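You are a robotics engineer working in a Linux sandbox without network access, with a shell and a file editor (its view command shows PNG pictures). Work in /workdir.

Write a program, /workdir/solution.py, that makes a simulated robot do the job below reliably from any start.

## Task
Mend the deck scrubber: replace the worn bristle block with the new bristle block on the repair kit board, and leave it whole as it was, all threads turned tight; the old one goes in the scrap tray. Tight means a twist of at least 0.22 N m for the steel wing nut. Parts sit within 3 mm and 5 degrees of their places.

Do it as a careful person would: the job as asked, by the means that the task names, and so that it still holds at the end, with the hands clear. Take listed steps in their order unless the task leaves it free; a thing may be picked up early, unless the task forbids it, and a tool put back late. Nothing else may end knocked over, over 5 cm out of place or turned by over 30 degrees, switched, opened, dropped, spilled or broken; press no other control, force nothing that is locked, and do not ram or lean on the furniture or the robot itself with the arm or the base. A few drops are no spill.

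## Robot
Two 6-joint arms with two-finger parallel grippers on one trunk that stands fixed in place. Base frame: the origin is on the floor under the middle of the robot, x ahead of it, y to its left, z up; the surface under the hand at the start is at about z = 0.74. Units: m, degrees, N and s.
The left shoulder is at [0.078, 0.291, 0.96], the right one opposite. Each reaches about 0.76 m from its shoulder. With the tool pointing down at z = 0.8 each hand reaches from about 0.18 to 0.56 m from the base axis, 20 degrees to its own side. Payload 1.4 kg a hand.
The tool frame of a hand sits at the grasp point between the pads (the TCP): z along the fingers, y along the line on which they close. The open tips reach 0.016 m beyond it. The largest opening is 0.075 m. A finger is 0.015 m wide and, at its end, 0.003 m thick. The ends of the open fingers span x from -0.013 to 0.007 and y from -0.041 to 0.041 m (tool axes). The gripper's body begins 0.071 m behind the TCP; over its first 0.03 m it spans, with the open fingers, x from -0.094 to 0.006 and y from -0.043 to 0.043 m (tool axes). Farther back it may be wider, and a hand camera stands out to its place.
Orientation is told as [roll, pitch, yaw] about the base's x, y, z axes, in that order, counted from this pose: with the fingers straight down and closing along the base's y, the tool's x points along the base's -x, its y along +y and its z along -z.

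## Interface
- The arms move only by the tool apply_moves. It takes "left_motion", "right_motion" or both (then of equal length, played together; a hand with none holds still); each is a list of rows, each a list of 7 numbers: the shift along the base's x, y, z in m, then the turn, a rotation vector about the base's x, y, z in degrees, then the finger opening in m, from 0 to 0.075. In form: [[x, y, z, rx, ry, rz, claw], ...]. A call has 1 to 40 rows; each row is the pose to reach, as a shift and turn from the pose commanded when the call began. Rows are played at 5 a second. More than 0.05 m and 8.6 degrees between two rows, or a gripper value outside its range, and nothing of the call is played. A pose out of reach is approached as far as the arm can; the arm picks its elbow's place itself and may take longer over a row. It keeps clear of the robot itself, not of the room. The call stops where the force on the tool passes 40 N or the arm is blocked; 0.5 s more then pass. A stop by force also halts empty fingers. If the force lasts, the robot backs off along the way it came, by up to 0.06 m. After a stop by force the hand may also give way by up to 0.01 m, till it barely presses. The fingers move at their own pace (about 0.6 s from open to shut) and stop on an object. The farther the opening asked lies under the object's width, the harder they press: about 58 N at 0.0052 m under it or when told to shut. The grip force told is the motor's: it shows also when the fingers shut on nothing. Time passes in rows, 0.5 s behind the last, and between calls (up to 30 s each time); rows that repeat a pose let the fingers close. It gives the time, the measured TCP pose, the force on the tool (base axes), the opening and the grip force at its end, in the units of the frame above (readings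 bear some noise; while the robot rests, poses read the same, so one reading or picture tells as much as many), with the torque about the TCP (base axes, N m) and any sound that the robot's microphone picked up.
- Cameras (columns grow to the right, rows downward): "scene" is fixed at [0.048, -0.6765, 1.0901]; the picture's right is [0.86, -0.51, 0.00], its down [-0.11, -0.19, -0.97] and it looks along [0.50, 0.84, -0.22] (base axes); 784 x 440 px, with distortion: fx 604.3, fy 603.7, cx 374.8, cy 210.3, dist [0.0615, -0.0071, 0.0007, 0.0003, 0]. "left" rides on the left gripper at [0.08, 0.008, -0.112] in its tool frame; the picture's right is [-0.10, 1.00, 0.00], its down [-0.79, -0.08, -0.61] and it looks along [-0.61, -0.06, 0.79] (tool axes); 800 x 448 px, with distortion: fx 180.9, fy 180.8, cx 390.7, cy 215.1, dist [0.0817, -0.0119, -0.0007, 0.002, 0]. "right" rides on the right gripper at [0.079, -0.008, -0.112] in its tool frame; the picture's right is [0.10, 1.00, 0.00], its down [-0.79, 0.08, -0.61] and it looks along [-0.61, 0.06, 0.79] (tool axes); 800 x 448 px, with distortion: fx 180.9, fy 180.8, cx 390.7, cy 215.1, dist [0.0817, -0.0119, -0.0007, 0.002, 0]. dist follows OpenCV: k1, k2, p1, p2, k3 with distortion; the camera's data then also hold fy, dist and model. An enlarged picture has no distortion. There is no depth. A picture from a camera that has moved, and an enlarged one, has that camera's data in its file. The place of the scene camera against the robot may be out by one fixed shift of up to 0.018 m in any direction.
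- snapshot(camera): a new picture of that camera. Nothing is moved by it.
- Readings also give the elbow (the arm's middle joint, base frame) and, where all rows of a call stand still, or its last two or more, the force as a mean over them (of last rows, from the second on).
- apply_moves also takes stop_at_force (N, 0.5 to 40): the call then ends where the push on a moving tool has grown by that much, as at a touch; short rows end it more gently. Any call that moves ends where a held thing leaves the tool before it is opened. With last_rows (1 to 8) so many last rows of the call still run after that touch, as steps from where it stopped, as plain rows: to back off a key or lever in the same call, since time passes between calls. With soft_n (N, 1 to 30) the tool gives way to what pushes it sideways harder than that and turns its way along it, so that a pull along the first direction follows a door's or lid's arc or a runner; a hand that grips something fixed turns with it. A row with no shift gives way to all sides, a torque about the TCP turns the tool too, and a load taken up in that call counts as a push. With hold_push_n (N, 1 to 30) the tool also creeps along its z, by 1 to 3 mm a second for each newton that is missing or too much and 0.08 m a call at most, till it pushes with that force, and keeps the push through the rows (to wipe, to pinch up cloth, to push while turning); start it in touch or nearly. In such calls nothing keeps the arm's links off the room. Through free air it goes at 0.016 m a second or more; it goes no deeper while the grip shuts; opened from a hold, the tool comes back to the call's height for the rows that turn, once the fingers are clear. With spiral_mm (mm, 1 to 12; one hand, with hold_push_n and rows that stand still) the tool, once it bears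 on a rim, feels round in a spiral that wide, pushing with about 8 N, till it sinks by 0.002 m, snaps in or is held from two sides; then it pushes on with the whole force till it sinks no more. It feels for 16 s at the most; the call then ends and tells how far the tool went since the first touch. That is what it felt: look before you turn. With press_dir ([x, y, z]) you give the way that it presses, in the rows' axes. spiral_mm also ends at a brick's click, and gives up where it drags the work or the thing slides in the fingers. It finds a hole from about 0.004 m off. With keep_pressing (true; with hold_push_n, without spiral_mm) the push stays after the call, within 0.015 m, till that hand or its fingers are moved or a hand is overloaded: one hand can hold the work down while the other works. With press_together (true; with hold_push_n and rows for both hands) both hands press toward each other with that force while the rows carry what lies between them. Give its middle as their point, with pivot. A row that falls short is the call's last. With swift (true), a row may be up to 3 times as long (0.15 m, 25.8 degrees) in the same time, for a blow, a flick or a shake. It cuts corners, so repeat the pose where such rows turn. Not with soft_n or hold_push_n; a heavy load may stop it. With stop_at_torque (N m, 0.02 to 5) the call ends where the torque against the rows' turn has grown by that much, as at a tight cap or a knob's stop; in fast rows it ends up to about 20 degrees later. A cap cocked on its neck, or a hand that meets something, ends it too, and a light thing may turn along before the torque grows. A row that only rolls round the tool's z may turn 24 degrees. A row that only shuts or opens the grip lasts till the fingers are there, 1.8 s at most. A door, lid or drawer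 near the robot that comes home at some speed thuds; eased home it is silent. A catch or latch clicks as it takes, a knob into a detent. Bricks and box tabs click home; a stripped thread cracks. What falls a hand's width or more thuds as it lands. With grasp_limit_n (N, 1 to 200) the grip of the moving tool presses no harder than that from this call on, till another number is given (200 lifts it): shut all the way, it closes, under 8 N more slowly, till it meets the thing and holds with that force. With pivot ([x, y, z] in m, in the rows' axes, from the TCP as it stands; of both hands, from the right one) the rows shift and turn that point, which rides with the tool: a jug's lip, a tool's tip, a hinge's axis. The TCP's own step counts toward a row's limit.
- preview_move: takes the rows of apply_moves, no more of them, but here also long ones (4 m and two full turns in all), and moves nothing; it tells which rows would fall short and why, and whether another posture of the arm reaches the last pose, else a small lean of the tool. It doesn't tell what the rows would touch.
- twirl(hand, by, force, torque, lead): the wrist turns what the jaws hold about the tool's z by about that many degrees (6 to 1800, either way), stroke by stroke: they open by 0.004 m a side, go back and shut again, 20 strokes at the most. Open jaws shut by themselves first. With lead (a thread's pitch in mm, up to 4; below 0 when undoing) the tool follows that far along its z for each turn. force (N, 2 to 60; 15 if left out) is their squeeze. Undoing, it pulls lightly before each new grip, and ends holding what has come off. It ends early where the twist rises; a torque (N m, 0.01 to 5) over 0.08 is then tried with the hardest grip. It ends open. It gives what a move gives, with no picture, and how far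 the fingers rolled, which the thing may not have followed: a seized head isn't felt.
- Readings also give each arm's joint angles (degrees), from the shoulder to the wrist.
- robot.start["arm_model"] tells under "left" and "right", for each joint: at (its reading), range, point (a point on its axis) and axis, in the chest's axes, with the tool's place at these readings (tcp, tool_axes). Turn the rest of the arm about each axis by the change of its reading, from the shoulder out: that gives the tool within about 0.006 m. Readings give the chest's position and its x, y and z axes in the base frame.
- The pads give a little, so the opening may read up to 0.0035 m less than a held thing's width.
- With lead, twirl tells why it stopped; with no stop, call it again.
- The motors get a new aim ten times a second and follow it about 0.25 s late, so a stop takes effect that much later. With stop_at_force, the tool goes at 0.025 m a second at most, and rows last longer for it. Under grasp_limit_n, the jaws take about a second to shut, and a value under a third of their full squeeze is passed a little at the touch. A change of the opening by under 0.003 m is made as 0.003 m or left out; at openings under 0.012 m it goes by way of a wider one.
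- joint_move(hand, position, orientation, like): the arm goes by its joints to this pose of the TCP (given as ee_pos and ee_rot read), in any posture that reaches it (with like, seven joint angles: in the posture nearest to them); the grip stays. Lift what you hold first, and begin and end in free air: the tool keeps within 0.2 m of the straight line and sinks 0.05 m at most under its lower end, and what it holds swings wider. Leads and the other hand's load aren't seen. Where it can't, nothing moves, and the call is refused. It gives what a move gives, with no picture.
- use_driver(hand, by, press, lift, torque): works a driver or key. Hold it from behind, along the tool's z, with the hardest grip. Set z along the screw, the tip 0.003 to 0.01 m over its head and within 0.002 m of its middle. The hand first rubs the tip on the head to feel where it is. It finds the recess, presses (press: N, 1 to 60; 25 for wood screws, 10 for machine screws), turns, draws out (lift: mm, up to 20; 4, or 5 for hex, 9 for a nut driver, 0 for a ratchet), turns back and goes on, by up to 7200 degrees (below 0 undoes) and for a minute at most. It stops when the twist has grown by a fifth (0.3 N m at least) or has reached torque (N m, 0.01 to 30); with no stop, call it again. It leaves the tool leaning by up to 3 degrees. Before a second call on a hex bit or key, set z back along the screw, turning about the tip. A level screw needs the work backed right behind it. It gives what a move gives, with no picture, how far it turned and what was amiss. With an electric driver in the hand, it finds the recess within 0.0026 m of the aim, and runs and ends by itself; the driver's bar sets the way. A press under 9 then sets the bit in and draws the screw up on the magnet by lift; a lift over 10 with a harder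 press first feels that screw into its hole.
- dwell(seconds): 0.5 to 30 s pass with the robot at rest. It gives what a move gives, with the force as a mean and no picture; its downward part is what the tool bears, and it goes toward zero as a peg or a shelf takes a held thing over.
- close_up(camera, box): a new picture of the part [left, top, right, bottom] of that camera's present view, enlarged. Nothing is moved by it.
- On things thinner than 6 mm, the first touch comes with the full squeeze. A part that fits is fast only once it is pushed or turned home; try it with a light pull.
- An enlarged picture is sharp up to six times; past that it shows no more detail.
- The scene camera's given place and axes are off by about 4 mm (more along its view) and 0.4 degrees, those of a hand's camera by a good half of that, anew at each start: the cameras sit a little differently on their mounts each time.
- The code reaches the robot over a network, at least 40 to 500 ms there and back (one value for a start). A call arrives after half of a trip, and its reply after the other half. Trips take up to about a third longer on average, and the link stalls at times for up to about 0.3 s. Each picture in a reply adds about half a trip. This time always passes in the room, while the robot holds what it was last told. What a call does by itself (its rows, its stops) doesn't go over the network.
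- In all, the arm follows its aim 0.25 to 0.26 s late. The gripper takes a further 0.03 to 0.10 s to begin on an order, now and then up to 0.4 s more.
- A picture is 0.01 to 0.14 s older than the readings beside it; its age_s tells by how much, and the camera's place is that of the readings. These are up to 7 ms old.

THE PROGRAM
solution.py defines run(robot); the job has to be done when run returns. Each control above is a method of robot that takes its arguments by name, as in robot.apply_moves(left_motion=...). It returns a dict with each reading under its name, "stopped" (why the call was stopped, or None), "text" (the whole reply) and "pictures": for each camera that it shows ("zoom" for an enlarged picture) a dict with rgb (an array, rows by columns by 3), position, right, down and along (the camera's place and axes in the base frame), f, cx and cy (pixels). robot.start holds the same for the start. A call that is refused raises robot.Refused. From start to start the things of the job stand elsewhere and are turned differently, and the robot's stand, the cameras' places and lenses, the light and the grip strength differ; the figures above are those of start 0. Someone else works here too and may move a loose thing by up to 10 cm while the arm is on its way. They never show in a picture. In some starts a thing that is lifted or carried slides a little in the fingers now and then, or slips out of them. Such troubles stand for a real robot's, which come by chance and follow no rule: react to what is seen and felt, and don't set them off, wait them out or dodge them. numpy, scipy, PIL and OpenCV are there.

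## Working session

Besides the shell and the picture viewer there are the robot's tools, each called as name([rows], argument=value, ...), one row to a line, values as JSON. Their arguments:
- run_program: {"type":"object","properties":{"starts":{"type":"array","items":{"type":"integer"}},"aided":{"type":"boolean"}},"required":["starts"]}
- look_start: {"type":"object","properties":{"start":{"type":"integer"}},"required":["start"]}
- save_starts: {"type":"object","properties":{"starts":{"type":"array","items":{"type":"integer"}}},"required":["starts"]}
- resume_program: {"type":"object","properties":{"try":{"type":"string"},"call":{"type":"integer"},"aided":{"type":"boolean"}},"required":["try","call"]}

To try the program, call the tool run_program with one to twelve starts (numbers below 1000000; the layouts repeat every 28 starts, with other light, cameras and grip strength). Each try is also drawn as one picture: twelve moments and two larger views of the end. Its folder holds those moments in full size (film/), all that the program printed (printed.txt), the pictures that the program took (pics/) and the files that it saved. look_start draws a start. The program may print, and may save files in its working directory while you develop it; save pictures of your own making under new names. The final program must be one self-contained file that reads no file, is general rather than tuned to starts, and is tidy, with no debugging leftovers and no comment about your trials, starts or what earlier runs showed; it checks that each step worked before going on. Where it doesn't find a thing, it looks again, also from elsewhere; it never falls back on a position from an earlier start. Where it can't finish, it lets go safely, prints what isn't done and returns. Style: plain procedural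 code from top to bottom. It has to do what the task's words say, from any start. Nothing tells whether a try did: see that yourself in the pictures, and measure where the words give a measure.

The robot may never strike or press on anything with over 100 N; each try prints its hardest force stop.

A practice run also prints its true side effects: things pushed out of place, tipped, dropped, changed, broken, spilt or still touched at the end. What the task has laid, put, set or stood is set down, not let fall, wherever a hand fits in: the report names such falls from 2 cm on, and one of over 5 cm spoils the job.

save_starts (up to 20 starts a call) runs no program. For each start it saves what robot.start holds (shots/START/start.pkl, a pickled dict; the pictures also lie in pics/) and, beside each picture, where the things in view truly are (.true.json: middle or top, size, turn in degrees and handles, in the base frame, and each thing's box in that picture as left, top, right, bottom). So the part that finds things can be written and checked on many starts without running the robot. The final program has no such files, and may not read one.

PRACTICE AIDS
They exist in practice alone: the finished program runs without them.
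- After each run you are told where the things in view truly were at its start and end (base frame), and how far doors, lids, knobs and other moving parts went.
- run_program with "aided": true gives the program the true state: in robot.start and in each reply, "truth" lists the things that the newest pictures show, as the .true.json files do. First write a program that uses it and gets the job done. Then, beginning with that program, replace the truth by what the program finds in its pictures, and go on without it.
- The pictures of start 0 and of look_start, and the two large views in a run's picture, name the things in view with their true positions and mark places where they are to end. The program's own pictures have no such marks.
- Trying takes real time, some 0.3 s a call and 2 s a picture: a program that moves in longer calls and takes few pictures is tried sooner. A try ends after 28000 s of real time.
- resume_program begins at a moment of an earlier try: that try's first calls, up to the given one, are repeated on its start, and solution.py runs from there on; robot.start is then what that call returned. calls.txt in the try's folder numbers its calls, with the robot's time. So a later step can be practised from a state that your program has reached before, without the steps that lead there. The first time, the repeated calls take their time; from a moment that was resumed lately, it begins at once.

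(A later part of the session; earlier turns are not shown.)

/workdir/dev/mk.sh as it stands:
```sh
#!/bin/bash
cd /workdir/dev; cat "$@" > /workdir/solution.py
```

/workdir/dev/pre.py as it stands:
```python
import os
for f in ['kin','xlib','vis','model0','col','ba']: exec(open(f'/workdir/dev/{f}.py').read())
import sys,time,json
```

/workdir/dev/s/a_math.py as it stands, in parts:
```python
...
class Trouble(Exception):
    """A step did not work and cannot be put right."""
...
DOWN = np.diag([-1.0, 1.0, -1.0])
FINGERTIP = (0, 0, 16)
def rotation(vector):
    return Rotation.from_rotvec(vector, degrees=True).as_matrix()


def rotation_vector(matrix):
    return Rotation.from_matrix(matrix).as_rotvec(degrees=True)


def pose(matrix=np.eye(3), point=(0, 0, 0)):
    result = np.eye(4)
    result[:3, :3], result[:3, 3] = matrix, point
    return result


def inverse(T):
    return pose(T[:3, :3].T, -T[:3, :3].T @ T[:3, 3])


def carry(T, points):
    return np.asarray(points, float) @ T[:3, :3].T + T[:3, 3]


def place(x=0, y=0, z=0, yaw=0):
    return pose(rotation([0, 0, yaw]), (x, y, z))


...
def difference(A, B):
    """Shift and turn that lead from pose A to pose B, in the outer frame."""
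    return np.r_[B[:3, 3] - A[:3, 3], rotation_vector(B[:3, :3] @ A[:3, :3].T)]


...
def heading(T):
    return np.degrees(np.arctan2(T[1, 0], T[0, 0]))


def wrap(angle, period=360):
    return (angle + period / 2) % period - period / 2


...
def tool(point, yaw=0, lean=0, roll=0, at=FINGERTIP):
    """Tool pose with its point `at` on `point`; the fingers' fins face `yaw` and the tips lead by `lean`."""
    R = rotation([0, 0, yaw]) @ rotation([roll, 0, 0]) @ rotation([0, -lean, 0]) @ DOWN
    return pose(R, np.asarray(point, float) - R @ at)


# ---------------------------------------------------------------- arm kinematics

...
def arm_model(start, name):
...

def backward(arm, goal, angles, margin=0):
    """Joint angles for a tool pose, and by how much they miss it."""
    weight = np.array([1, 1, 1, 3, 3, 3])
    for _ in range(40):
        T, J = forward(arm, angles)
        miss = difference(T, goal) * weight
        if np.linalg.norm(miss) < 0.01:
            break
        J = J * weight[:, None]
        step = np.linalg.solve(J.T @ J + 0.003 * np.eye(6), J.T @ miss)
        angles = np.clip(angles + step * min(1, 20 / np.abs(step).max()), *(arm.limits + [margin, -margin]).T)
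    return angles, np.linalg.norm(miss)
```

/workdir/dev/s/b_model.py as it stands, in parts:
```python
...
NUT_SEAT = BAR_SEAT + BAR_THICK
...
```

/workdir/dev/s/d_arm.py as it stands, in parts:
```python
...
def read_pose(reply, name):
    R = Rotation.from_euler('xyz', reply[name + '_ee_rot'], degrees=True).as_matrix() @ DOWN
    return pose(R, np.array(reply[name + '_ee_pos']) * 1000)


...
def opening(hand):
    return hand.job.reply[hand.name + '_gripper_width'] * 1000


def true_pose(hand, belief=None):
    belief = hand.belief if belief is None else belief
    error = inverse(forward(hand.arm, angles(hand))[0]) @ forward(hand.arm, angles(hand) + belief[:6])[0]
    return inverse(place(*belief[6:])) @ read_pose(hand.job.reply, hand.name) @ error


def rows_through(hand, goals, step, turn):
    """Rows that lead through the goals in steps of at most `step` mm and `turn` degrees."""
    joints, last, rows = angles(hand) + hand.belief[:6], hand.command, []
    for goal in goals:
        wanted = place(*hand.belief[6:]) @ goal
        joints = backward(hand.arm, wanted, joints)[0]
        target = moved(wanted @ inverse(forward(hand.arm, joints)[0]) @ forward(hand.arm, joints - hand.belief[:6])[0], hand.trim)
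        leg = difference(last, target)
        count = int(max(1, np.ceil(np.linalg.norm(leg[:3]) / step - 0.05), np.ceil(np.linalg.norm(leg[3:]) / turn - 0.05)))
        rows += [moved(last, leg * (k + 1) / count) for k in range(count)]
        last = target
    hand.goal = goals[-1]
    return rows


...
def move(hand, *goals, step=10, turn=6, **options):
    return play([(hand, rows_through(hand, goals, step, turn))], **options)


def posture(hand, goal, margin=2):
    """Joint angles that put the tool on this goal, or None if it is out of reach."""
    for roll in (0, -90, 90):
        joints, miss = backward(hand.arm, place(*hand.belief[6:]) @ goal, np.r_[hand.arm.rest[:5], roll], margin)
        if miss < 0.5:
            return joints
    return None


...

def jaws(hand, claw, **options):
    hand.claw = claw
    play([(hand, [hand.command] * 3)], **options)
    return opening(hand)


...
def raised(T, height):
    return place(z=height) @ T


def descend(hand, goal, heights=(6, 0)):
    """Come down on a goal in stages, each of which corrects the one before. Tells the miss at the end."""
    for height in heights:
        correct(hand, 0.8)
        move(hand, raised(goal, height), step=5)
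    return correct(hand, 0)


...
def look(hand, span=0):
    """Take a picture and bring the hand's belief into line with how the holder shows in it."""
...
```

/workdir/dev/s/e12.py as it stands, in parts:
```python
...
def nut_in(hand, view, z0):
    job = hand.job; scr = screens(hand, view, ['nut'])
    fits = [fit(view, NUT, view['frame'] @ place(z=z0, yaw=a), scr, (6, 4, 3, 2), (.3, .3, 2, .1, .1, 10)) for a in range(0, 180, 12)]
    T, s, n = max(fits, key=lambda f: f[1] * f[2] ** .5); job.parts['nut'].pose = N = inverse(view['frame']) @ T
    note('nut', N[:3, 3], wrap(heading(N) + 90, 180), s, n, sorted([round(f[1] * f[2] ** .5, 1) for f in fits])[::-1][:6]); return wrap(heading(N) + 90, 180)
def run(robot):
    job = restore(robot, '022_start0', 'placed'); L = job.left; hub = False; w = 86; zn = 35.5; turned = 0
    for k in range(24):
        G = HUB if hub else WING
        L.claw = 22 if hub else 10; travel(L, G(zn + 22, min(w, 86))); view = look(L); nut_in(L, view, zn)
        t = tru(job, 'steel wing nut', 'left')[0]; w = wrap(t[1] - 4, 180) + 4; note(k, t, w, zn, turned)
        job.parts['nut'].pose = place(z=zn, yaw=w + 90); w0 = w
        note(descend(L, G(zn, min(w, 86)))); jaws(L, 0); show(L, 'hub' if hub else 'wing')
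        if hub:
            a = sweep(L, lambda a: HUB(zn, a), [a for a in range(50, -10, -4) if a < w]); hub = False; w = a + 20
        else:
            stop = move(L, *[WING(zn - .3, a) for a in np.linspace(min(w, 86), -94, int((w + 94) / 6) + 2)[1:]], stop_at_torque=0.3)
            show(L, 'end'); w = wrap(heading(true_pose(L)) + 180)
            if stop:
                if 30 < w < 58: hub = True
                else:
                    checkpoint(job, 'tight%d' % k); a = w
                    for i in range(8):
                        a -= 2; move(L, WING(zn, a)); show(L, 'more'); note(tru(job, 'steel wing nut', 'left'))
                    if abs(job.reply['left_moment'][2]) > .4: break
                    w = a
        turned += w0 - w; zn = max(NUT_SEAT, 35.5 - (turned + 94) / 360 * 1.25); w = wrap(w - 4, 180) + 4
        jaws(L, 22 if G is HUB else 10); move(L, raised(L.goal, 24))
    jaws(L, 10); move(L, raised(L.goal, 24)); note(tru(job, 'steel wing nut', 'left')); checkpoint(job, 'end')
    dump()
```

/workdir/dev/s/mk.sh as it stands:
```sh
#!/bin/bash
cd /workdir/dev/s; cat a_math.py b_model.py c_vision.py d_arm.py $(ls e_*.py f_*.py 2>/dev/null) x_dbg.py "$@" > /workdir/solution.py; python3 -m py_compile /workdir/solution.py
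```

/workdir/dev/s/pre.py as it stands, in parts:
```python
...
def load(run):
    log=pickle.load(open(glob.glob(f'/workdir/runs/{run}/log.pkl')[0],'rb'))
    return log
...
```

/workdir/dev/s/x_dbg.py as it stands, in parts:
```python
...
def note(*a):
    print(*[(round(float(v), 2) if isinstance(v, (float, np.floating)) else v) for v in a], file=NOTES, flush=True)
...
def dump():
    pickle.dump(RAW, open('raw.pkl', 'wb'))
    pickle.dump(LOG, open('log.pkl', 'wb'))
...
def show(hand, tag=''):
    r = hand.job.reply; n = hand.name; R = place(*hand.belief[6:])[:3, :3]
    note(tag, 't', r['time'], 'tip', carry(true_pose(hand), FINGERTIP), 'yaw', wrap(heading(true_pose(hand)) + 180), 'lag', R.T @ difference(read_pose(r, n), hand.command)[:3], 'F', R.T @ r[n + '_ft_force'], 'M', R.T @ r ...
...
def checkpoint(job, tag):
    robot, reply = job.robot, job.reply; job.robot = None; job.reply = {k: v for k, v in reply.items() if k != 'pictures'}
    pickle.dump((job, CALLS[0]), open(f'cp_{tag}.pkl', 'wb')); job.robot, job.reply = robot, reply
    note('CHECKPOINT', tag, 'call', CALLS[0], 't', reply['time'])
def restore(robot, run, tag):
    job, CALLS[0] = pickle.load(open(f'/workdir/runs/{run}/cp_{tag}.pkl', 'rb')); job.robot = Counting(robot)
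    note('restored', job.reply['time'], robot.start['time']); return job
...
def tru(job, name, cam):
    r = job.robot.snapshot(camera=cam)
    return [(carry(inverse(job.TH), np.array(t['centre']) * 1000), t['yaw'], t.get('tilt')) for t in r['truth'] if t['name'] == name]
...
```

```bash
cd /workdir/dev/s; python3 - <<'EOF'
s=open('a_math.py').read()
s=s.replace('''def backward(arm, goal, angles, margin=0):
    """Joint angles for a tool pose, and by how much they miss it."""''','''def backward(arm, goal, angles, limits):
    """Joint angles within the limits for a tool pose, and by how much they miss it."""''')
s=s.replace("*(arm.limits + [margin, -margin]).T)","*limits.T)")
s=s.replace('''# ---------------------------------------------------------------- arm kinematics''','''def attitude(T):
    """A tool pose as fingertip, tilt and yaw, which can be blended."""
    x, y, z, w = Rotation.from_matrix(T[:3, :3] @ DOWN).as_quat()
    yaw = wrap(2 * np.degrees(np.arctan2(z, w)))
    return np.r_[carry(T, FINGERTIP), rotation_vector(rotation([0, 0, -yaw]) @ T[:3, :3] @ DOWN)[:2], yaw]


def from_attitude(six):
    R = rotation([0, 0, six[5]]) @ rotation([*six[3:5], 0]) @ DOWN
    return pose(R, six[:3] - R @ FINGERTIP)


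# ---------------------------------------------------------------- arm kinematics''')
open('a_math.py','w').write(s)
s=open('d_arm.py').read()
s=s.replace("joints = backward(hand.arm, wanted, joints)[0]","joints = backward(hand.arm, wanted, joints, hand.arm.limits + [-10, 10])[0]")
old=s[s.index('def posture(hand'):s.index('def jaws(')]
new='''def reachable(hand, *goals):
    """Whether the arm gets to all these goals with its elbow bent and its joints clear of their stops."""
    limits = hand.arm.limits + hand.belief[:6, None] + np.outer([2, 2, 24, 2, 2, 1.5], [1, -1])
    wanted = [place(*hand.belief[6:]) @ goal for goal in goals]
    return all(backward(hand.arm, T, np.r_[hand.arm.rest[:5], np.clip(attitude(T)[5], -100, 100)], limits)[1] < 0.5 for T in wanted)


def way_to(hand, goals):
    """Poses that take the fingertips straight through the goals; the fins never swing past the robot's side."""
    frame = place(*hand.belief[6:])
    marks = [attitude(frame @ T) for T in [true_pose(hand), *goals]]
    return [inverse(frame) @ from_attitude(a + share * (b - a)) for a, b in zip(marks, marks[1:])
            for share in np.linspace(0, 1, int(np.linalg.norm((b - a)[3:]) // 7.5) + 2)[1:]]


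def travel(hand, *goals):
    """Go through free air."""
    for _ in range(2):
        hand.trim = np.zeros(6)
        stopped = move(hand, *way_to(hand, goals), step=35, turn=8)
        lag = difference(read_pose(hand.job.reply, hand.name), hand.command)
        if not stopped and np.linalg.norm(lag[:3]) < 15 and np.linalg.norm(lag[3:]) < 6:
            return
        note('RESYNC', lag, stopped, hand.job.reply['text'][:200].replace('\\n', ' '))
        hand.command, goals = read_pose(hand.job.reply, hand.name), goals[-1:]
    raise Trouble('the %s hand does not get where it has to go' % hand.name)


'''
s=s.replace(old,new)
open('d_arm.py','w').write(s)
s=open('e12.py').read()
s=s.replace("sorted([round(f[1] * f[2] ** .5, 1) for f in fits])[::-1][:6]","''").replace("0, 5)","0, 7)").replace("86","83").replace("-94","-98").replace("wrap(t[1] - 4, 180) + 4","wrap(t[1] + 2, 180) - 2").replace("wrap(w - 4, 180) + 4","wrap(w + 2, 180) - 2")
open('e12.py','w').write(s)
EOF
./mk.sh e12.py
```

```text
(no output)
```

resume_program(try="022_start0", call=510, aided=true)

```text
start 0: the program ran to its end; ended at 1062 s after 199 calls; force stops 0; side effects: none; picture: runs/024_start0/film.png
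truly, at the start (base frame, m): bristle block middle [0.51, 0.134, 0.787], turned -90.0 degrees; bristle block middle [0.51, 0.078, 0.787], turned -90.0 degrees; bristle block middle [0.542, -0.215, 0.775], turned 134.0 degrees; bristle block middle [0.51, -0.034, 0.787], turned -90.0 degrees; clamp bar middle [0.476, 0.05, 0.772], turned -90.0 degrees; steel wing nut middle [0.476, 0.05, 0.788], turned -90.0 degrees; worn bristle block middle [0.51, 0.022, 0.778], turned -90.0 degrees; scrap top [0.505, 0.285, 0.753], turned -90.0 degrees; scrubber holder middle [0.497, 0.05, 0.769], turned -90.0 degrees; repair kit board middle [0.49, 0.05, 0.747], turned -90.0 degrees; scrap tray middle [0.505, 0.285, 0.763], turned -90.0 degrees
truly, at the end (base frame, m): bristle block middle [0.511, 0.133, 0.787], turned -90.0 degrees; bristle block middle [0.512, 0.078, 0.787], turned -90.0 degrees; bristle block middle [0.543, -0.216, 0.775], turned 134.0 degrees; bristle block middle [0.511, -0.035, 0.787], turned -90.0 degrees; clamp bar middle [0.478, 0.049, 0.772], turned -90.0 degrees; steel wing nut middle [0.478, 0.049, 0.788], turned -46.0 degrees; worn bristle block middle [0.511, 0.021, 0.778], turned -90.0 degrees; scrap top [0.506, 0.285, 0.753], turned -90.0 degrees; scrubber holder middle [0.499, 0.049, 0.769], turned -90.0 degrees; repair kit board middle [0.491, 0.05, 0.747], turned -90.0 degrees; scrap tray middle [0.506, 0.285, 0.763], turned -90.0 degrees; blue work t-shirt middle [0.457, -0.553, 0.784], its own corners (two of the hem, then the upper outer ends) [[0.466, -0.647, 0.743], [0.439, -0.543, 0.742], [0.586, -0.634, 0.752], [0.398, -0.622, 0.741]], the middle of its top edge [0.49, -0.443, 0.745], 12% lying open
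```

```bash
cd /workdir; ls runs | tail -1; cat runs/024*/notes.txt | grep -v ^look | cut -c1-220
```

```text
024_start0
restored 685.5 685.5
nut [ 0.06 -0.02 35.72] 85.84 0.61 54 
0 (array([ 0., -1., 46.]), -93.0, 0) 87.0 35.5 0
[ 0.01 -0.57 -0.58]
wing t 697.3 tip [ -1.65 -13.76  47.09] yaw 83.09 lag [-0.1   0.32 -2.93] F [-1.89  0.38 -0.1 ] M [0.03 0.08 0.02] w 2.9 57.7  
end t 704.7 tip [ 0.87 16.72 46.58] yaw -97.47 lag [ 1.   -2.13 -2.72] F [ 1.21  0.25 -0.9 ] M [-0.01 -0.11  0.09] w 2.9 57.9  
nut [-0.54  0.06 34.66] 82.88 0.69 53 
1 (array([ 0., -1., 45.]), 84.0, 0) 84.0 34.53 184.47
[ 2.06 -0.05  1.71]
wing t 719.6 tip [ -3.36 -13.64  44.43] yaw 83.02 lag [ 1.36 -0.37 -1.34] F [-6.45  5.12  0.1 ] M [-0.12 -0.19 -0.04] w 2.9 57.6  
end t 727.0 tip [-0.19 17.81 44.16] yaw -96.88 lag [ 1.51 -3.9  -1.41] F [ 6.59 -7.37 -0.8 ] M [ 0.16 -0.15  0.08] w 2.9 57.9  
nut [-0.57  0.16 33.62] 83.45 0.68 58 
2 (array([ 0., -1., 45.]), -96.0, 0) 84.0 33.91 365.35
[-0.97  0.14 -2.88]
wing t 741.9 tip [ -3.05 -13.87  48.44] yaw 82.9 lag [ 0.95 -0.86 -5.31] F [ 2.05 -2.11  2.8 ] M [-0.03 -0.04  0.03] w 2.6 57.8  
end t 749.1 tip [-1.4  17.62 47.53] yaw -96.94 lag [ 2.48 -4.44 -4.67] F [-7.56  6.99  0.1 ] M [ 0.01 -0.13  0.04] w 2.6 57.4  
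nut [-0.38  0.11 33.29] 83.29 0.63 52 
3 (array([ 0., -1., 44.]), 84.0, 0) 84.0 33.28 546.29
[ 0.62 -0.1  -0.75]
wing t 764.1 tip [ -2.66 -13.81  45.73] yaw 83.15 lag [ 0.53  0.02 -4.27] F [ 1.4  -1.78  3.8 ] M [ 0.1  -0.06  0.04] w 2.6 57.6  
end t 771.3 tip [-0.18 18.68 45.45] yaw -96.92 lag [ 1.22 -4.54 -4.24] F [ 5.51 -4.28  2.8 ] M [ 0.16 -0.19  0.06] w 2.6 58.2  
nut [-0.24  0.06 32.76] 83.18 0.66 49 
4 (array([ 0., -1., 44.]), -96.0, 0) 84.0 32.65 727.21
[ 1.37  0.28 -0.2 ]
wing t 786.5 tip [ -3.31 -14.49  44.89] yaw 82.84 lag [ 0.83 -0.1  -4.03] F [ 2.31 -1.24  3.  ] M [-0.06  0.04  0.  ] w 2.6 58.9  
end t 793.8 tip [-0.59 16.3  44.85] yaw -97.02 lag [ 1.45 -2.82 -4.33] F [ 5.04 -2.45  2.3 ] M [-0.14 -0.04  0.05] w 2.6 58.1  
nut [-0.56  0.04 31.99] 83.45 0.71 56 
5 (array([ 1., -1., 43.]), 84.0, 0) 84.0 32.02 908.22
[ 0.02  0.56 -0.99]
wing t 808.5 tip [ -3.6  -14.71  44.52] yaw 82.99 lag [ 1.04 -0.48 -4.02] F [-4.45  4.49 -0.2 ] M [-0.14 -0.    0.03] w 2.6 58.8  
end t 815.8 tip [-1.17 17.06 43.87] yaw -96.97 lag [ 1.74 -4.24 -3.78] F [-5.02  4.7   0.1 ] M [ 0.11 -0.28  0.08] w 2.9 58.2  
nut [-0.6   0.16 30.99] 83.18 0.64 52 
6 (array([ 1., -1., 42.]), -96.0, 0) 84.0 31.39 1089.19
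[-0.56  0.33 -1.  ]
wing t 830.9 tip [ -3.76 -14.14  44.11] yaw 83.09 lag [ 1.77 -0.47 -4.66] F [ 3.07 -3.13  3.  ] M [ 0.02 -0.09  0.07] w 2.6 57.6  
end t 838.1 tip [-1.21 17.43 43.84] yaw -96.97 lag [ 2.47 -4.05 -4.69] F [ 1.06 -0.3   1.3 ] M [-0.   -0.12  0.03] w 2.6 57.9  
nut [-0.56  0.14 30.5 ] 83.15 0.66 56 
7 (array([ 1., -1., 42.]), 84.0, 0) 84.0 30.76 1270.16
[ 0.63  0.2  -0.38]
wing t 853.0 tip [ -3.68 -13.61  42.93] yaw 82.93 lag [ 1.38 -0.45 -4.69] F [ 1.88 -1.89  2.5 ] M [-0.03 -0.09  0.01] w 2.6 57.5  
end t 860.2 tip [-1.57 17.18 42.62] yaw -97.03 lag [ 2.6  -3.23 -4.8 ] F [ 2.31 -1.77  2.8 ] M [-0.18 -0.18  0.08] w 2.9 58.0  
nut [-0.49  0.12 29.84] 82.78 0.64 48 
8 (array([ 1., -1., 41.]), -96.0, 0) 84.0 30.13 1451.2
[ 0.85  0.16 -1.35]
wing t 874.8 tip [ -3.33 -14.1   43.2 ] yaw 83.02 lag [ 0.48 -0.29 -4.88] F [-5.12  5.16  1.4 ] M [-0.04 -0.08  0.  ] w 2.6 58.6  
end t 882.5 tip [-1.12 16.95 42.29] yaw -97.08 lag [ 1.48 -3.34 -4.39] F [-9.03  8.65  0.9 ] M [-0.09 -0.19  0.01] w 2.6 58.3  
nut [-0.29  0.07 29.53] 83.01 0.64 53 
9 (array([ 1., -1., 40.]), 84.0, 0) 84.0 29.51 1632.27
[ 0.39  0.85 -0.78]
wing t 897.5 tip [ -2.96 -14.03  42.51] yaw 83.16 lag [ 1.66  0.07 -4.54] F [ 0.77 -0.76  0.7 ] M [ 0.03 -0.06  0.04] w 2.6 57.9  
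end t 904.8 tip [-1.07 18.41 41.79] yaw -96.9 lag [ 2.83 -4.43 -4.18] F [-6.41  6.93 -1.  ] M [-0.02 -0.21  0.09] w 2.6 58.3  
nut [ 0.13 -0.01 29.91] 83.73 0.63 47 
10 (array([ 1., -1., 40.]), -96.0, 0) 84.0 28.88 1813.18
[ 2.78  0.09 -6.82]
wing t 919.9 tip [ -2.35 -15.    47.54] yaw 83.24 lag [  1.72   1.65 -10.51] F [-3.45  2.7   7.9 ] M [ 0.03 -0.01  0.  ] w 0.0 40.4  
end t 926.8 tip [-3.68  9.29 42.92] yaw -97.23 lag [ 6.78  4.24 -6.26] F [-1.11  1.13  0.8 ] M [-0.03  0.11  0.05] w 0.0 39.9  
nut [-0.12  0.02 29.51] 47.55 0.69 35 
11 (array([ 1., -1., 40.]), -132.0, 0) 48.0 28.45 1994.41
[-0.43  0.71 -3.17]
wing t 941.8 tip [-10.01  -9.86  42.24] yaw 47.6 lag [ 1.45  0.37 -3.99] F [-1.79  0.75  2.2 ] M [-0.1  -0.02  0.06] w 2.6 57.8  
end t 943.1 tip [-11.47 -10.08  42.69] yaw 42.3 lag [0. 0. 0.] F [ 4.89 -4.8   2.4 ] M [ 0.02 -0.01  0.24] w 2.9 57.5 stopped in row 3 (left hand): the torque grew by the amount asked; the commanded pose is now the measu
nut [-0.38  0.58 30.43] 46.23 0.58 77 
12 (array([ 1., -1., 40.]), -133.0, 0) 47.0 28.45 2000.12
[-1.57 -1.94 -0.63]
hub t 953.8 tip [ 2.24  3.84 34.94] yaw 47.52 lag [-0.13 -0.53 -1.66] F [-4.18  4.56  2.2 ] M [0.05 0.03 0.03] w 15.4 58.0  
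46:47/0.15/15.4 42:43/0.03/15.4 38:39/0.07/15.4 34:35/0.07/15.4 30:31/0.08/15.4 26:27/0.11/15.4 22:23/0.06/15.4 18:19/0.09/15.4 14:15/0.08/15.4 10:11/0.10/15.4 6:7/0.11/15.4 2:3/0.07/15.4 -2:-1/0.12/15.4 -6:-5/0.06/15.4
nut [ 0.04  0.25 29.86] -2.6 0.61 48 
13 (array([ 1., -1., 40.]), 178.0, 0) -2.0 28.45 2033.12
[-0.36  1.37 -1.18]
wing t 978.1 tip [-13.79   0.06  41.71] yaw -2.23 lag [ 0.29 -0.4  -0.44] F [ 0.38 -0.16  1.6 ] M [-0.05  0.02 -0.02] w 2.6 58.9  
end t 980.7 tip [-9.67  8.96 41.67] yaw -44.13 lag [0. 0. 0.] F [-4.04  4.5   1.  ] M [ 0.01  0.03 -0.05] w 2.6 57.9 stopped in row 9 (left hand): the torque grew by the amount asked; the commanded pose is now the measur
CHECKPOINT tight13 call 647 t 980.7
more t 981.6 tip [-9.91  8.98 41.72] yaw -45.03 lag [ 0.26  1.1  -1.18] F [-2.89  2.19  1.5 ] M [-0.05 -0.09  0.1 ] w 2.6 58.1  
[(array([ 1., -1., 39.]), 136.0, 0)]
more t 983.1 tip [-9.66  9.25 41.48] yaw -46.93 lag [ 0.47  1.16 -0.98] F [-6.32  6.08 -0.1 ] M [-0.15 -0.19  0.16] w 2.6 58.3  
[(array([ 1., -1., 39.]), 134.0, 0)]
more t 984.4 tip [-9.21 10.04 41.37] yaw -48.93 lag [ 0.4   0.65 -0.88] F [-5.63  5.97  0.  ] M [-0.08 -0.11  0.1 ] w 2.6 57.4  
[(array([ 1., -1., 39.]), 133.0, 0)]
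more t 985.8 tip [-9.24  9.93 41.22] yaw -50.83 lag [ 0.79  1.06 -0.78] F [-6.79  5.65 -0.1 ] M [-0.14 -0.12  0.15] w 2.6 57.8  
[(array([ 1., -1., 39.]), 131.0, 0)]
more t 987.1 tip [-8.25 10.6  41.46] yaw -53.43 lag [ 0.16  0.71 -0.98] F [-5.48  4.32 -0.3 ] M [-0.11 -0.08  0.08] w 2.6 58.3  
[(array([ 1., -1., 39.]), 128.0, 0)]
more t 988.5 tip [-8.17 10.58 41.47] yaw -55.13 lag [ 0.45  1.   -0.98] F [-6.86  6.47 -0.3 ] M [-0.15 -0.11  0.12] w 2.6 57.9  
[(array([ 1., -1., 39.]), 126.0, 0)]
more t 989.9 tip [-7.62 10.62 41.22] yaw -57.23 lag [ 0.35  1.24 -0.89] F [-5.26  4.49  0.  ] M [-0.12 -0.06  0.06] w 2.6 58.2  
[(array([ 1., -1., 39.]), 124.0, 0)]
more t 991.2 tip [-6.96 10.95 41.54] yaw -59.33 lag [ 0.3   1.15 -1.09] F [ 6.16 -4.53  2.6 ] M [0.11 0.12 0.07] w 2.6 57.9  
[(array([ 1., -1., 39.]), 122.0, 0)]
nut [-0.21 -0.13 29.04] -58.1 0.58 52 
14 (array([ 1., -1., 39.]), 122.0, 0) -58.0 28.45 2091.25
[-0.7   0.89 -3.08]
wing t 1001.7 tip [-6.94 10.73 43.36] yaw -58.22 lag [ 0.76  0.74 -1.89] F [ 2.45 -2.59  3.2 ] M [-0.   -0.02 -0.06] w 2.6 57.7  
end t 1004.0 tip [ 1.36 12.6  43.19] yaw -97.44 lag [ 1.92  0.67 -2.07] F [ 5.6  -5.17  5.2 ] M [0.01 0.13 0.07] w 2.6 57.8  
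nut [ 0.25 -0.04 29.26] 81.69 0.56 49 
15 (array([ 1., -1., 39.]), 83.0, 0) 83.0 28.45 2130.68
[ 1.74  0.14 -5.92]
wing t 1018.9 tip [ -2.   -15.55  46.39] yaw 83.33 lag [ 1.    2.12 -6.25] F [-4.52  4.22  8.1 ] M [ 0.03 -0.06  0.  ] w 0.0 40.4  
end t 1025.7 tip [ 0.54 15.35 39.81] yaw -97.32 lag [ 1.45 -0.81 -0.06] F [-4.67  4.55  0.4 ] M [ 0.   -0.05 -0.01] w 0.0 40.7  
nut [ 0.21 -0.01 28.99] 60.39 0.73 36 
16 (array([ 1., -1., 39.]), 60.0, 0) 60.0 28.45 2311.0
[ 0.6   0.53 -0.87]
wing t 1040.8 tip [ -7.89 -12.46  41.11] yaw 59.96 lag [ 1.2   0.24 -0.42] F [-0.21 -0.07  1.9 ] M [0.08 0.06 0.02] w 2.6 58.2  
end t 1047.5 tip [-12.8   10.91  40.78] yaw -37.93 lag [0. 0. 0.] F [ 5.65 -4.09  1.7 ] M [ 0.04 -0.01  0.16] w 2.9 58.3 stopped in row 18 (left hand): the torque grew by the amount asked; the commanded pose is now the m
CHECKPOINT tight16 call 690 t 1047.5
more t 1048.5 tip [-12.78  10.6   40.62] yaw -38.53 lag [ 1.69 -1.63 -0.22] F [-6.43  4.31  0.2 ] M [-0.03 -0.1   0.29] w 2.9 58.2  
[(array([ 1., -1., 39.]), -36.0, 0)]
more t 1049.8 tip [-12.59  10.49  40.65] yaw -40.13 lag [ 1.98 -1.34 -0.22] F [-6.5   4.52  0.4 ] M [ 0.03 -0.14  0.39] w 2.9 58.0  
[(array([ 1., -1., 39.]), -37.0, 0)]
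more t 1051.2 tip [-12.43  10.57  41.08] yaw -41.53 lag [ 2.18 -1.14 -0.62] F [ 5.99 -5.86  2.3 ] M [0.2  0.06 0.56] w 2.9 57.7  
[(array([ 1., -1., 39.]), -37.0, 0)]
more t 1052.6 tip [-12.47  10.79  40.6 ] yaw -43.03 lag [ 2.49 -0.97 -0.22] F [-5.79  3.81 -1.2 ] M [ 0.08 -0.08  0.57] w 3.2 58.3  
[(array([ 1., -1., 39.]), -38.0, 0)]
more t 1054.0 tip [-11.76  11.26  40.38] yaw -45.43 lag [ 2.17 -1.03  0.08] F [-7.83  7.05  0.3 ] M [ 0.04 -0.12  0.54] w 3.2 58.1  
[(array([ 1., -1., 39.]), -41.0, 0)]
more t 1055.4 tip [-11.52  11.75  40.25] yaw -47.23 lag [ 2.15 -1.15  0.08] F [-7.02  4.4  -0.5 ] M [ 0.07 -0.16  0.56] w 3.2 58.3  
[(array([ 1., -1., 39.]), -43.0, 0)]
more t 1056.7 tip [-11.02  12.1   40.59] yaw -49.13 lag [ 2.17 -1.18 -0.22] F [-6.23  4.28  0.2 ] M [ 0.05 -0.1   0.53] w 3.2 57.8  
[(array([ 2., -1., 39.]), -44.0, 0)]
more t 1058.3 tip [-10.8   12.36  40.42] yaw -50.82 lag [ 2.29 -1.25 -0.02] F [-4.92  3.58  0.  ] M [ 0.1  -0.13  0.56] w 3.2 58.3  
[(array([ 2., -1., 39.]), -46.0, 0)]
[(array([ 2., -1., 39.]), -46.0, 0)]
CHECKPOINT end call 709 t 1061.6
```

```bash
cd /workdir/dev/s; cat > e13.py <<'EOF'
HUB = lambda z, a: place(yaw=a) @ tool((-2, 0, z + 2), 0, 40, at=(6.3, 0, 16))
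WING = lambda z, a: place(yaw=a) @ tool((-14, 0, z + 12), 0, 7)
def run(robot):
    job = restore(robot, '024_start0', 'end'); L = job.left; zn = NUT_SEAT; hub = False
    for k in range(6):
        t = tru(job, 'steel wing nut', 'left')[0]; w = wrap(t[1] + 2, 180) - 2; note(k, t, w)
        job.parts['nut'].pose = place(z=zn, yaw=w + 90)
        hub = hub and abs(w) < 60 or 25 < w < 56
        G = HUB if hub else WING
        L.claw = 22 if hub else 13; travel(L, G(zn + 24, min(w, 83))); view = look(L)
        note(descend(L, G(zn, min(w, 83)), (11, 0))); jaws(L, 0); show(L, 'hub' if hub else 'wing')
        a = min(w, 83); out = []; hub = False
        while a > (-97 if G is WING else -50):
            a -= 3; move(L, G(zn, a)); mz = job.reply['left_moment'][2]
            out.append('%d:%.0f/%.2f/%.1f' % (a, wrap(heading(true_pose(L)) + 180), mz, opening(L)))
            if mz > .25: out.append('[%d]' % wrap(tru(job, 'steel wing nut', 'left')[0][1], 180))
            if job.reply.get('sound'): out.append(str(job.reply['sound']))
            if G is WING and opening(L) > 5: hub = True; break
            if job.reply['stopped'] or mz > 2.2: break
        note(' '.join(out))
        jaws(L, 22 if G is HUB else 12); move(L, raised(L.goal, 24)); checkpoint(job, 'k%d' % k)
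        if hub and not 30 < abs(a) < 65: break
    note(tru(job, 'steel wing nut', 'left'))
    dump()
EOF
./mk.sh e13.py
```

```text
(no output)
```

resume_program(try="024_start0", call=709, aided=true)

```text
start 0: the program ran to its end; ended at 1087 s after 30 calls; force stops 0; side effects: none; picture: runs/025_start0/film.png
truly, at the start (base frame, m): bristle block middle [0.51, 0.134, 0.787], turned -90.0 degrees; bristle block middle [0.51, 0.078, 0.787], turned -90.0 degrees; bristle block middle [0.542, -0.215, 0.775], turned 134.0 degrees; bristle block middle [0.51, -0.034, 0.787], turned -90.0 degrees; clamp bar middle [0.476, 0.05, 0.772], turned -90.0 degrees; steel wing nut middle [0.476, 0.05, 0.788], turned -90.0 degrees; worn bristle block middle [0.51, 0.022, 0.778], turned -90.0 degrees; scrap top [0.505, 0.285, 0.753], turned -90.0 degrees; scrubber holder middle [0.497, 0.05, 0.769], turned -90.0 degrees; repair kit board middle [0.49, 0.05, 0.747], turned -90.0 degrees; scrap tray middle [0.505, 0.285, 0.763], turned -90.0 degrees
truly, at the end (base frame, m): bristle block middle [0.511, 0.133, 0.787], turned -90.0 degrees; bristle block middle [0.511, 0.078, 0.787], turned -90.0 degrees; bristle block middle [0.543, -0.215, 0.775], turned 134.0 degrees; bristle block middle [0.511, -0.035, 0.787], turned -90.0 degrees; clamp bar middle [0.478, 0.049, 0.772], turned -90.0 degrees; steel wing nut middle [0.478, 0.05, 0.788], turned -58.0 degrees; worn bristle block middle [0.511, 0.021, 0.778], turned -90.0 degrees; scrap top [0.506, 0.285, 0.753], turned -90.0 degrees; scrubber holder middle [0.499, 0.049, 0.769], turned -90.0 degrees; repair kit board middle [0.491, 0.05, 0.747], turned -90.0 degrees; scrap tray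 middle [0.506, 0.285, 0.763], turned -90.0 degrees; blue work t-shirt middle [0.457, -0.553, 0.784], its own corners (two of the hem, then the upper outer ends) [[0.466, -0.647, 0.743], [0.439, -0.543, 0.742], [0.586, -0.634, 0.752], [0.398, -0.622, 0.741]], the middle of its top edge [0.49, -0.443, 0.745], 12% lying open
```

```bash
cd /workdir; ls runs | tail -1; cat runs/025*/notes.txt | grep -v ^look | cut -c1-900
```

```text
025_start0
restored 1061.6 1061.9
0 (array([ 2., -1., 39.]), -46.0, 0) -46.0
[-1.07 -0.73 -0.79]
wing t 1068.8 tip [-10.14   9.99  40.83] yaw -46.02 lag [ 1.6   0.89 -0.99] F [ 0.25 -0.34  2.9 ] M [ 0.09 -0.   -0.01] w 2.6 57.8  
-49:-47/0.25/2.6 -52:-49/0.40/2.9 [-46] -55:-51/0.52/3.2 [-47] -58:-54/0.63/3.2 [-49] -61:-57/0.57/3.2 [-52] -64:-60/0.69/3.5 [-54] -67:-63/0.63/3.5 [-55] -70:-66/0.63/3.8 [-56] -73:-69/0.65/4.5 [-57] -76:-72/0.60/4.8 [-57] -79:-75/0.60/5.1 [-58]
CHECKPOINT k0 call 738 t 1086.7
[(array([ 2.,  0., 39.]), -58.0, 0)]
```

```bash
cd /workdir/dev/s; cat > e14.py <<'EOF'
HUB = lambda z, a: place(yaw=a) @ tool((-2, 0, z + 2), 0, 40, at=(6.3, 0, 16))
WING = lambda z, a: place(yaw=a) @ tool((-14, 0, z + 12), 0, 7)
def fine(L, G, angles):
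    job = L.job; out = []
    for a in angles:
        move(L, G(NUT_SEAT, a)); mz = job.reply['left_moment'][2]; reply = job.reply
        out.append('%d:%.0f/%.2f/%.1f[%d]' % (a, wrap(heading(true_pose(L)) + 180), mz, opening(L), wrap(tru(job, 'steel wing nut', 'left')[0][1], 180)))
        if reply.get('sound'): out.append(str(reply['sound']))
        if reply['stopped'] or mz > 2.5: out.append(str(reply['stopped'])); break
    note(' '.join(out))
def run(robot):
    job = restore(robot, '025_start0', 'k0'); L = job.left; zn = NUT_SEAT
    L.claw = 13; travel(L, WING(zn + 24, -58)); look(L); descend(L, WING(zn, -58), (11, 0)); jaws(L, 0)
    fine(L, WING, range(-56, -44, 2)); fine(L, WING, range(-48, -74, -2))
    jaws(L, 12); move(L, raised(L.goal, 24))
    L.claw = 22; travel(L, HUB(zn + 24, -50)); look(L); note(descend(L, HUB(zn, -50), (11, 0))); jaws(L, 0); show(L)
    fine(L, HUB, range(-54, -112, -3)); note(job.reply['text'])
    jaws(L, 22); move(L, raised(L.goal, 30))
    dump()
EOF
./mk.sh e14.py
```

```text
(no output)
```

resume_program(try="025_start0", call=738, aided=true)

```text
start 0: the program ran to its end; ended at 1152 s after 80 calls; force stops 0; side effects: ds block1 is still touched; picture: runs/026_start0/film.png
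truly, at the start (base frame, m): bristle block middle [0.51, 0.134, 0.787], turned -90.0 degrees; bristle block middle [0.51, 0.078, 0.787], turned -90.0 degrees; bristle block middle [0.542, -0.215, 0.775], turned 134.0 degrees; bristle block middle [0.51, -0.034, 0.787], turned -90.0 degrees; clamp bar middle [0.476, 0.05, 0.772], turned -90.0 degrees; steel wing nut middle [0.476, 0.05, 0.788], turned -90.0 degrees; worn bristle block middle [0.51, 0.022, 0.778], turned -90.0 degrees; scrap top [0.505, 0.285, 0.753], turned -90.0 degrees; scrubber holder middle [0.497, 0.05, 0.769], turned -90.0 degrees; repair kit board middle [0.49, 0.05, 0.747], turned -90.0 degrees; scrap tray middle [0.505, 0.285, 0.763], turned -90.0 degrees
truly, at the end (base frame, m): bristle block middle [0.512, 0.135, 0.791], turned -92.0 degrees; bristle block middle [0.511, 0.079, 0.79], turned -92.0 degrees; bristle block middle [0.543, -0.215, 0.775], turned 134.0 degrees; bristle block middle [0.507, -0.033, 0.79], turned -92.0 degrees; clamp bar middle [0.475, 0.052, 0.777], turned -92.0 degrees; steel wing nut middle [0.476, 0.052, 0.793], turned -61.0 degrees; worn bristle block middle [0.508, 0.022, 0.781], turned -92.0 degrees; scrap top [0.506, 0.285, 0.753], turned -90.0 degrees; scrubber holder middle [0.496, 0.052, 0.773], turned -92.0 degrees; repair kit board middle [0.491, 0.05, 0.747], turned -90.0 degrees; scrap tray middle [0.506, 0.285, 0.763], turned -90.0 degrees; blue work t-shirt middle [0.457, -0.553, 0.784], its own corners (two of the hem, then the upper outer ends) [[0.466, -0.647, 0.743], [0.439, -0.543, 0.742], [0.586, -0.634, 0.752], [0.398, -0.622, 0.741]], the middle of its top edge [0.49, -0.443, 0.745], 12% lying open
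```

```bash
cd /workdir; ls runs | tail -1; cat runs/026*/notes.txt | grep -v ^look | cut -c1-900 | head -8
```

```text
026_start0
restored 1086.7 1086.7
-56:-57/-0.28/2.6[-58] -54:-56/-0.41/2.9[-58] -52:-55/-0.51/2.9[-58] -50:-53/-0.53/3.2[-57] -48:-52/-0.61/3.2[-56] -46:-50/-0.53/3.2[-53]
-48:-50/-0.35/2.9[-53] -50:-51/-0.26/2.9[-52] -52:-52/0.04/2.6[-52] -54:-53/0.16/2.6[-52] -56:-54/0.34/2.9[-52] -58:-55/0.43/2.9[-52] -60:-56/0.53/2.9[-53] -62:-58/0.62/3.2[-54] -64:-60/0.65/3.2[-55] -66:-62/0.63/3.2[-56] -68:-63/0.61/3.5[-57] -70:-66/0.66/3.8[-58] -72:-68/0.65/3.8[-58]
[ 0.22  0.4  -0.22]
 t 1129.5 tip [ 1.12 -3.17 34.71] yaw -49.88 lag [ 0.83  1.27 -1.13] F [-0.9   0.03  1.1 ] M [ 0.01 -0.01 -0.03] w 15.4 57.9  
-54:-52/0.23/15.4[-59] -57:-55/0.25/15.4[-59] -60:-58/0.23/15.4[-59] -63:-61/0.31/15.4[-59] -66:-64/0.33/15.7[-59] -69:-67/0.27/15.7[-59] -72:-69/0.31/15.7[-59] -75:-73/0.33/15.7[-59] -78:-76/0.66/15.7[-59] -81:-76/1.23/15.7[-59] -84:-78/1.78/15.4[-59] -87:-79/1.99/15.4[-59] -90:-80/2.50/15.7[-59] -93:-81/2.91/15.7[-60] None
time: 1148.4
left_ee_pos: [0.4815, 0.0562, 0.8072]
```

```bash
cd /workdir/dev/s; cat > t9.py <<'EOF'
exec(open('/workdir/dev/s/pre.py').read())
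for st,hold in ((0,(476,50,749,0)),(3,(443,18,749,45))):
    s=pickle.load(open(f'/workdir/shots/{st}/start.pkl','rb'))
    for name,sg in (('left',1),('right',-1)):
        h=SimpleNamespace(arm=arm_model(s,name),belief=np.r_[np.zeros(6),hold])
        for tag,y,yaw,leans in (('in',122.5,-90,(20,25,30,35,40)),('out',108,90,(-5,0,5,10))):
            for lean in leans:
                G=lambda a: tool((0,sg*y,2),sg*yaw+a,lean,at=(6.3,0,16))
                P=[place(z=17.5),place(z=70),place(-76,0,50),place(-76,0,0)]
                print(st,name,tag,lean,[a for a in range(-20,21,4) if reachable(h,*[p@G(a) for p in P])])
        for y in (-84,-28,28,84):
            print(st,name,'slot',y,[lean for lean in range(0,55,5) if reachable(h,*[tool((x,y,z),0,lean) for x in (43,-15) for z in (25,90)])])
        print(st,name,'tray',[lean for lean in range(0,55,5) if reachable(h,*[tool((29,235,z),0,lean) for z in (15,90)])])
        for x,y in ((0,0),(-24,60),(-24,-75),(-60,60)):
          for yaw in (-90,90):
            print(st,name,'nut out',x,y,yaw,[lean for lean in range(-5,25,5) if reachable(h,*[place(x,y,z,yaw)@tool((14,0,12),0,lean) for z in (12,60)])])
EOF
python3 t9.py
```

```text
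0 left in 20 [-20, -16, -12, -8, -4, 0, 4, 8, 12, 16, 20]
0 left in 25 [-20, -16, -12, -8, -4, 0, 4, 8, 12, 16, 20]
0 left in 30 [-20, -16, -12, -8, -4, 0, 4, 8, 12, 16, 20]
0 left in 35 [-20, -16, -12, -8, -4, 0, 4, 8, 12, 16, 20]
0 left in 40 [-20, -16, -12, -8, -4, 0, 4, 8, 12, 16, 20]
0 left out -5 [-20, -16, -12, -8, -4, 0, 4, 8, 12]
0 left out 0 [-20, -16, -12, -8, -4, 0, 4, 8]
0 left out 5 [-20, -16, -12, -8, -4, 0, 4, 8]
0 left out 10 [-20, -16, -12, -8, -4, 0, 4]
0 left slot -84 [25, 30, 35, 40, 45, 50]
0 left slot -28 [20, 25, 30, 35, 40, 45, 50]
0 left slot 28 [10, 15, 20, 25, 30, 35, 40, 45, 50]
0 left slot 84 [5, 10, 15, 20, 25, 30, 35, 40, 45, 50]
0 left tray [0, 5, 10, 15, 20, 25, 30, 35, 40, 45, 50]
0 left nut out 0 0 -90 [0, 5, 10, 15, 20]
0 left nut out 0 0 90 [-5, 0, 5]
0 left nut out -24 60 -90 [-5, 0, 5, 10, 15, 20]
0 left nut out -24 60 90 [-5, 0, 5, 10, 15]
0 left nut out -24 -75 -90 [10, 15, 20]
0 left nut out -24 -75 90 []
0 left nut out -60 60 -90 [-5, 0, 5, 10, 15, 20]
0 left nut out -60 60 90 [-5, 0, 5, 10]
0 right in 20 [-20, -16, -12, -8, -4, 0, 4, 8, 12, 16, 20]
0 right in 25 [-20, -16, -12, -8, -4, 0, 4, 8, 12, 16, 20]
0 right in 30 [-20, -16, -12, -8, -4, 0, 4, 8, 12, 16, 20]
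0 right in 35 [-20, -16, -12, -8, -4, 0, 4, 8, 12, 16, 20]
0 right in 40 [-20, -16, -12, -8, -4, 0, 4, 8, 12, 16, 20]
0 right out -5 [16, 20]
0 right out 0 [16, 20]
0 right out 5 [16, 20]
0 right out 10 [16, 20]
0 right slot -84 [15, 20, 25, 30, 35, 40, 45, 50]
0 right slot -28 [25, 30, 35, 40, 45, 50]
0 right slot 28 [35, 40, 45, 50]
0 right slot 84 [50]
0 right tray []
0 right nut out 0 0 -90 []
0 right nut out 0 0 90 []
0 right nut out -24 60 -90 []
0 right nut out -24 60 90 []
0 right nut out -24 -75 -90 []
0 right nut out -24 -75 90 [0, 5, 10, 15, 20]
0 right nut out -60 60 -90 []
0 right nut out -60 60 90 [20]
3 left in 20 [-20, -16, -12, -8, -4, 0, 4, 8, 12, 16, 20]
3 left in 25 [-20, -16, -12, -8, -4, 0, 4, 8, 12, 16, 20]
3 left in 30 [-20, -16, -12, -8, -4, 0, 4, 8, 12, 16, 20]
3 left in 35 [-20, -16, -12, -8, -4, 0, 4, 8, 12, 16, 20]
3 left in 40 [-20, -16, -12, -8, -4, 0, 4, 8, 12, 16, 20]
3 left out -5 []
3 left out 0 []
3 left out 5 []
3 left out 10 []
3 left slot -84 []
3 left slot -28 [10, 15, 20, 25, 30, 35, 40, 45, 50]
3 left slot 28 [0, 5, 10, 15, 20, 25, 30, 35, 40, 45, 50]
3 left slot 84 [0, 5, 10, 15, 20, 25, 30, 35, 40, 45, 50]
3 left tray [0, 5, 10, 15, 20, 25, 30, 35, 40, 45, 50]
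3 left nut out 0 0 -90 [5, 10, 15, 20]
3 left nut out 0 0 90 []
3 left nut out -24 60 -90 [-5, 0, 5, 10, 15, 20]
3 left nut out -24 60 90 []
3 left nut out -24 -75 -90 [20]
3 left nut out -24 -75 90 []
3 left nut out -60 60 -90 [-5, 0, 5, 10, 15, 20]
3 left nut out -60 60 90 []
3 right in 20 []
3 right in 25 []
3 right in 30 []
3 right in 35 []
3 right in 40 []
3 right out -5 [-20]
3 right out 0 [-20]
3 right out 5 [-20]
3 right out 10 []
3 right slot -84 [20, 25, 30, 35, 40, 45, 50]
3 right slot -28 [20, 25, 30, 35, 40, 45, 50]
3 right slot 28 [20, 25, 30, 35, 40, 45, 50]
3 right slot 84 [20, 25, 30, 35, 40, 45, 50]
3 right tray [20, 25, 30, 35, 40, 45, 50]
3 right nut out 0 0 -90 [-5, 0, 5, 10, 15, 20]
3 right nut out 0 0 90 []
3 right nut out -24 60 -90 [-5, 0, 5, 10, 15, 20]
3 right nut out -24 60 90 []
3 right nut out -24 -75 -90 [-5, 0, 5, 10, 15, 20]
3 right nut out -24 -75 90 []
3 right nut out -60 60 -90 [-5, 0, 5, 10, 15, 20]
3 right nut out -60 60 90 []
```

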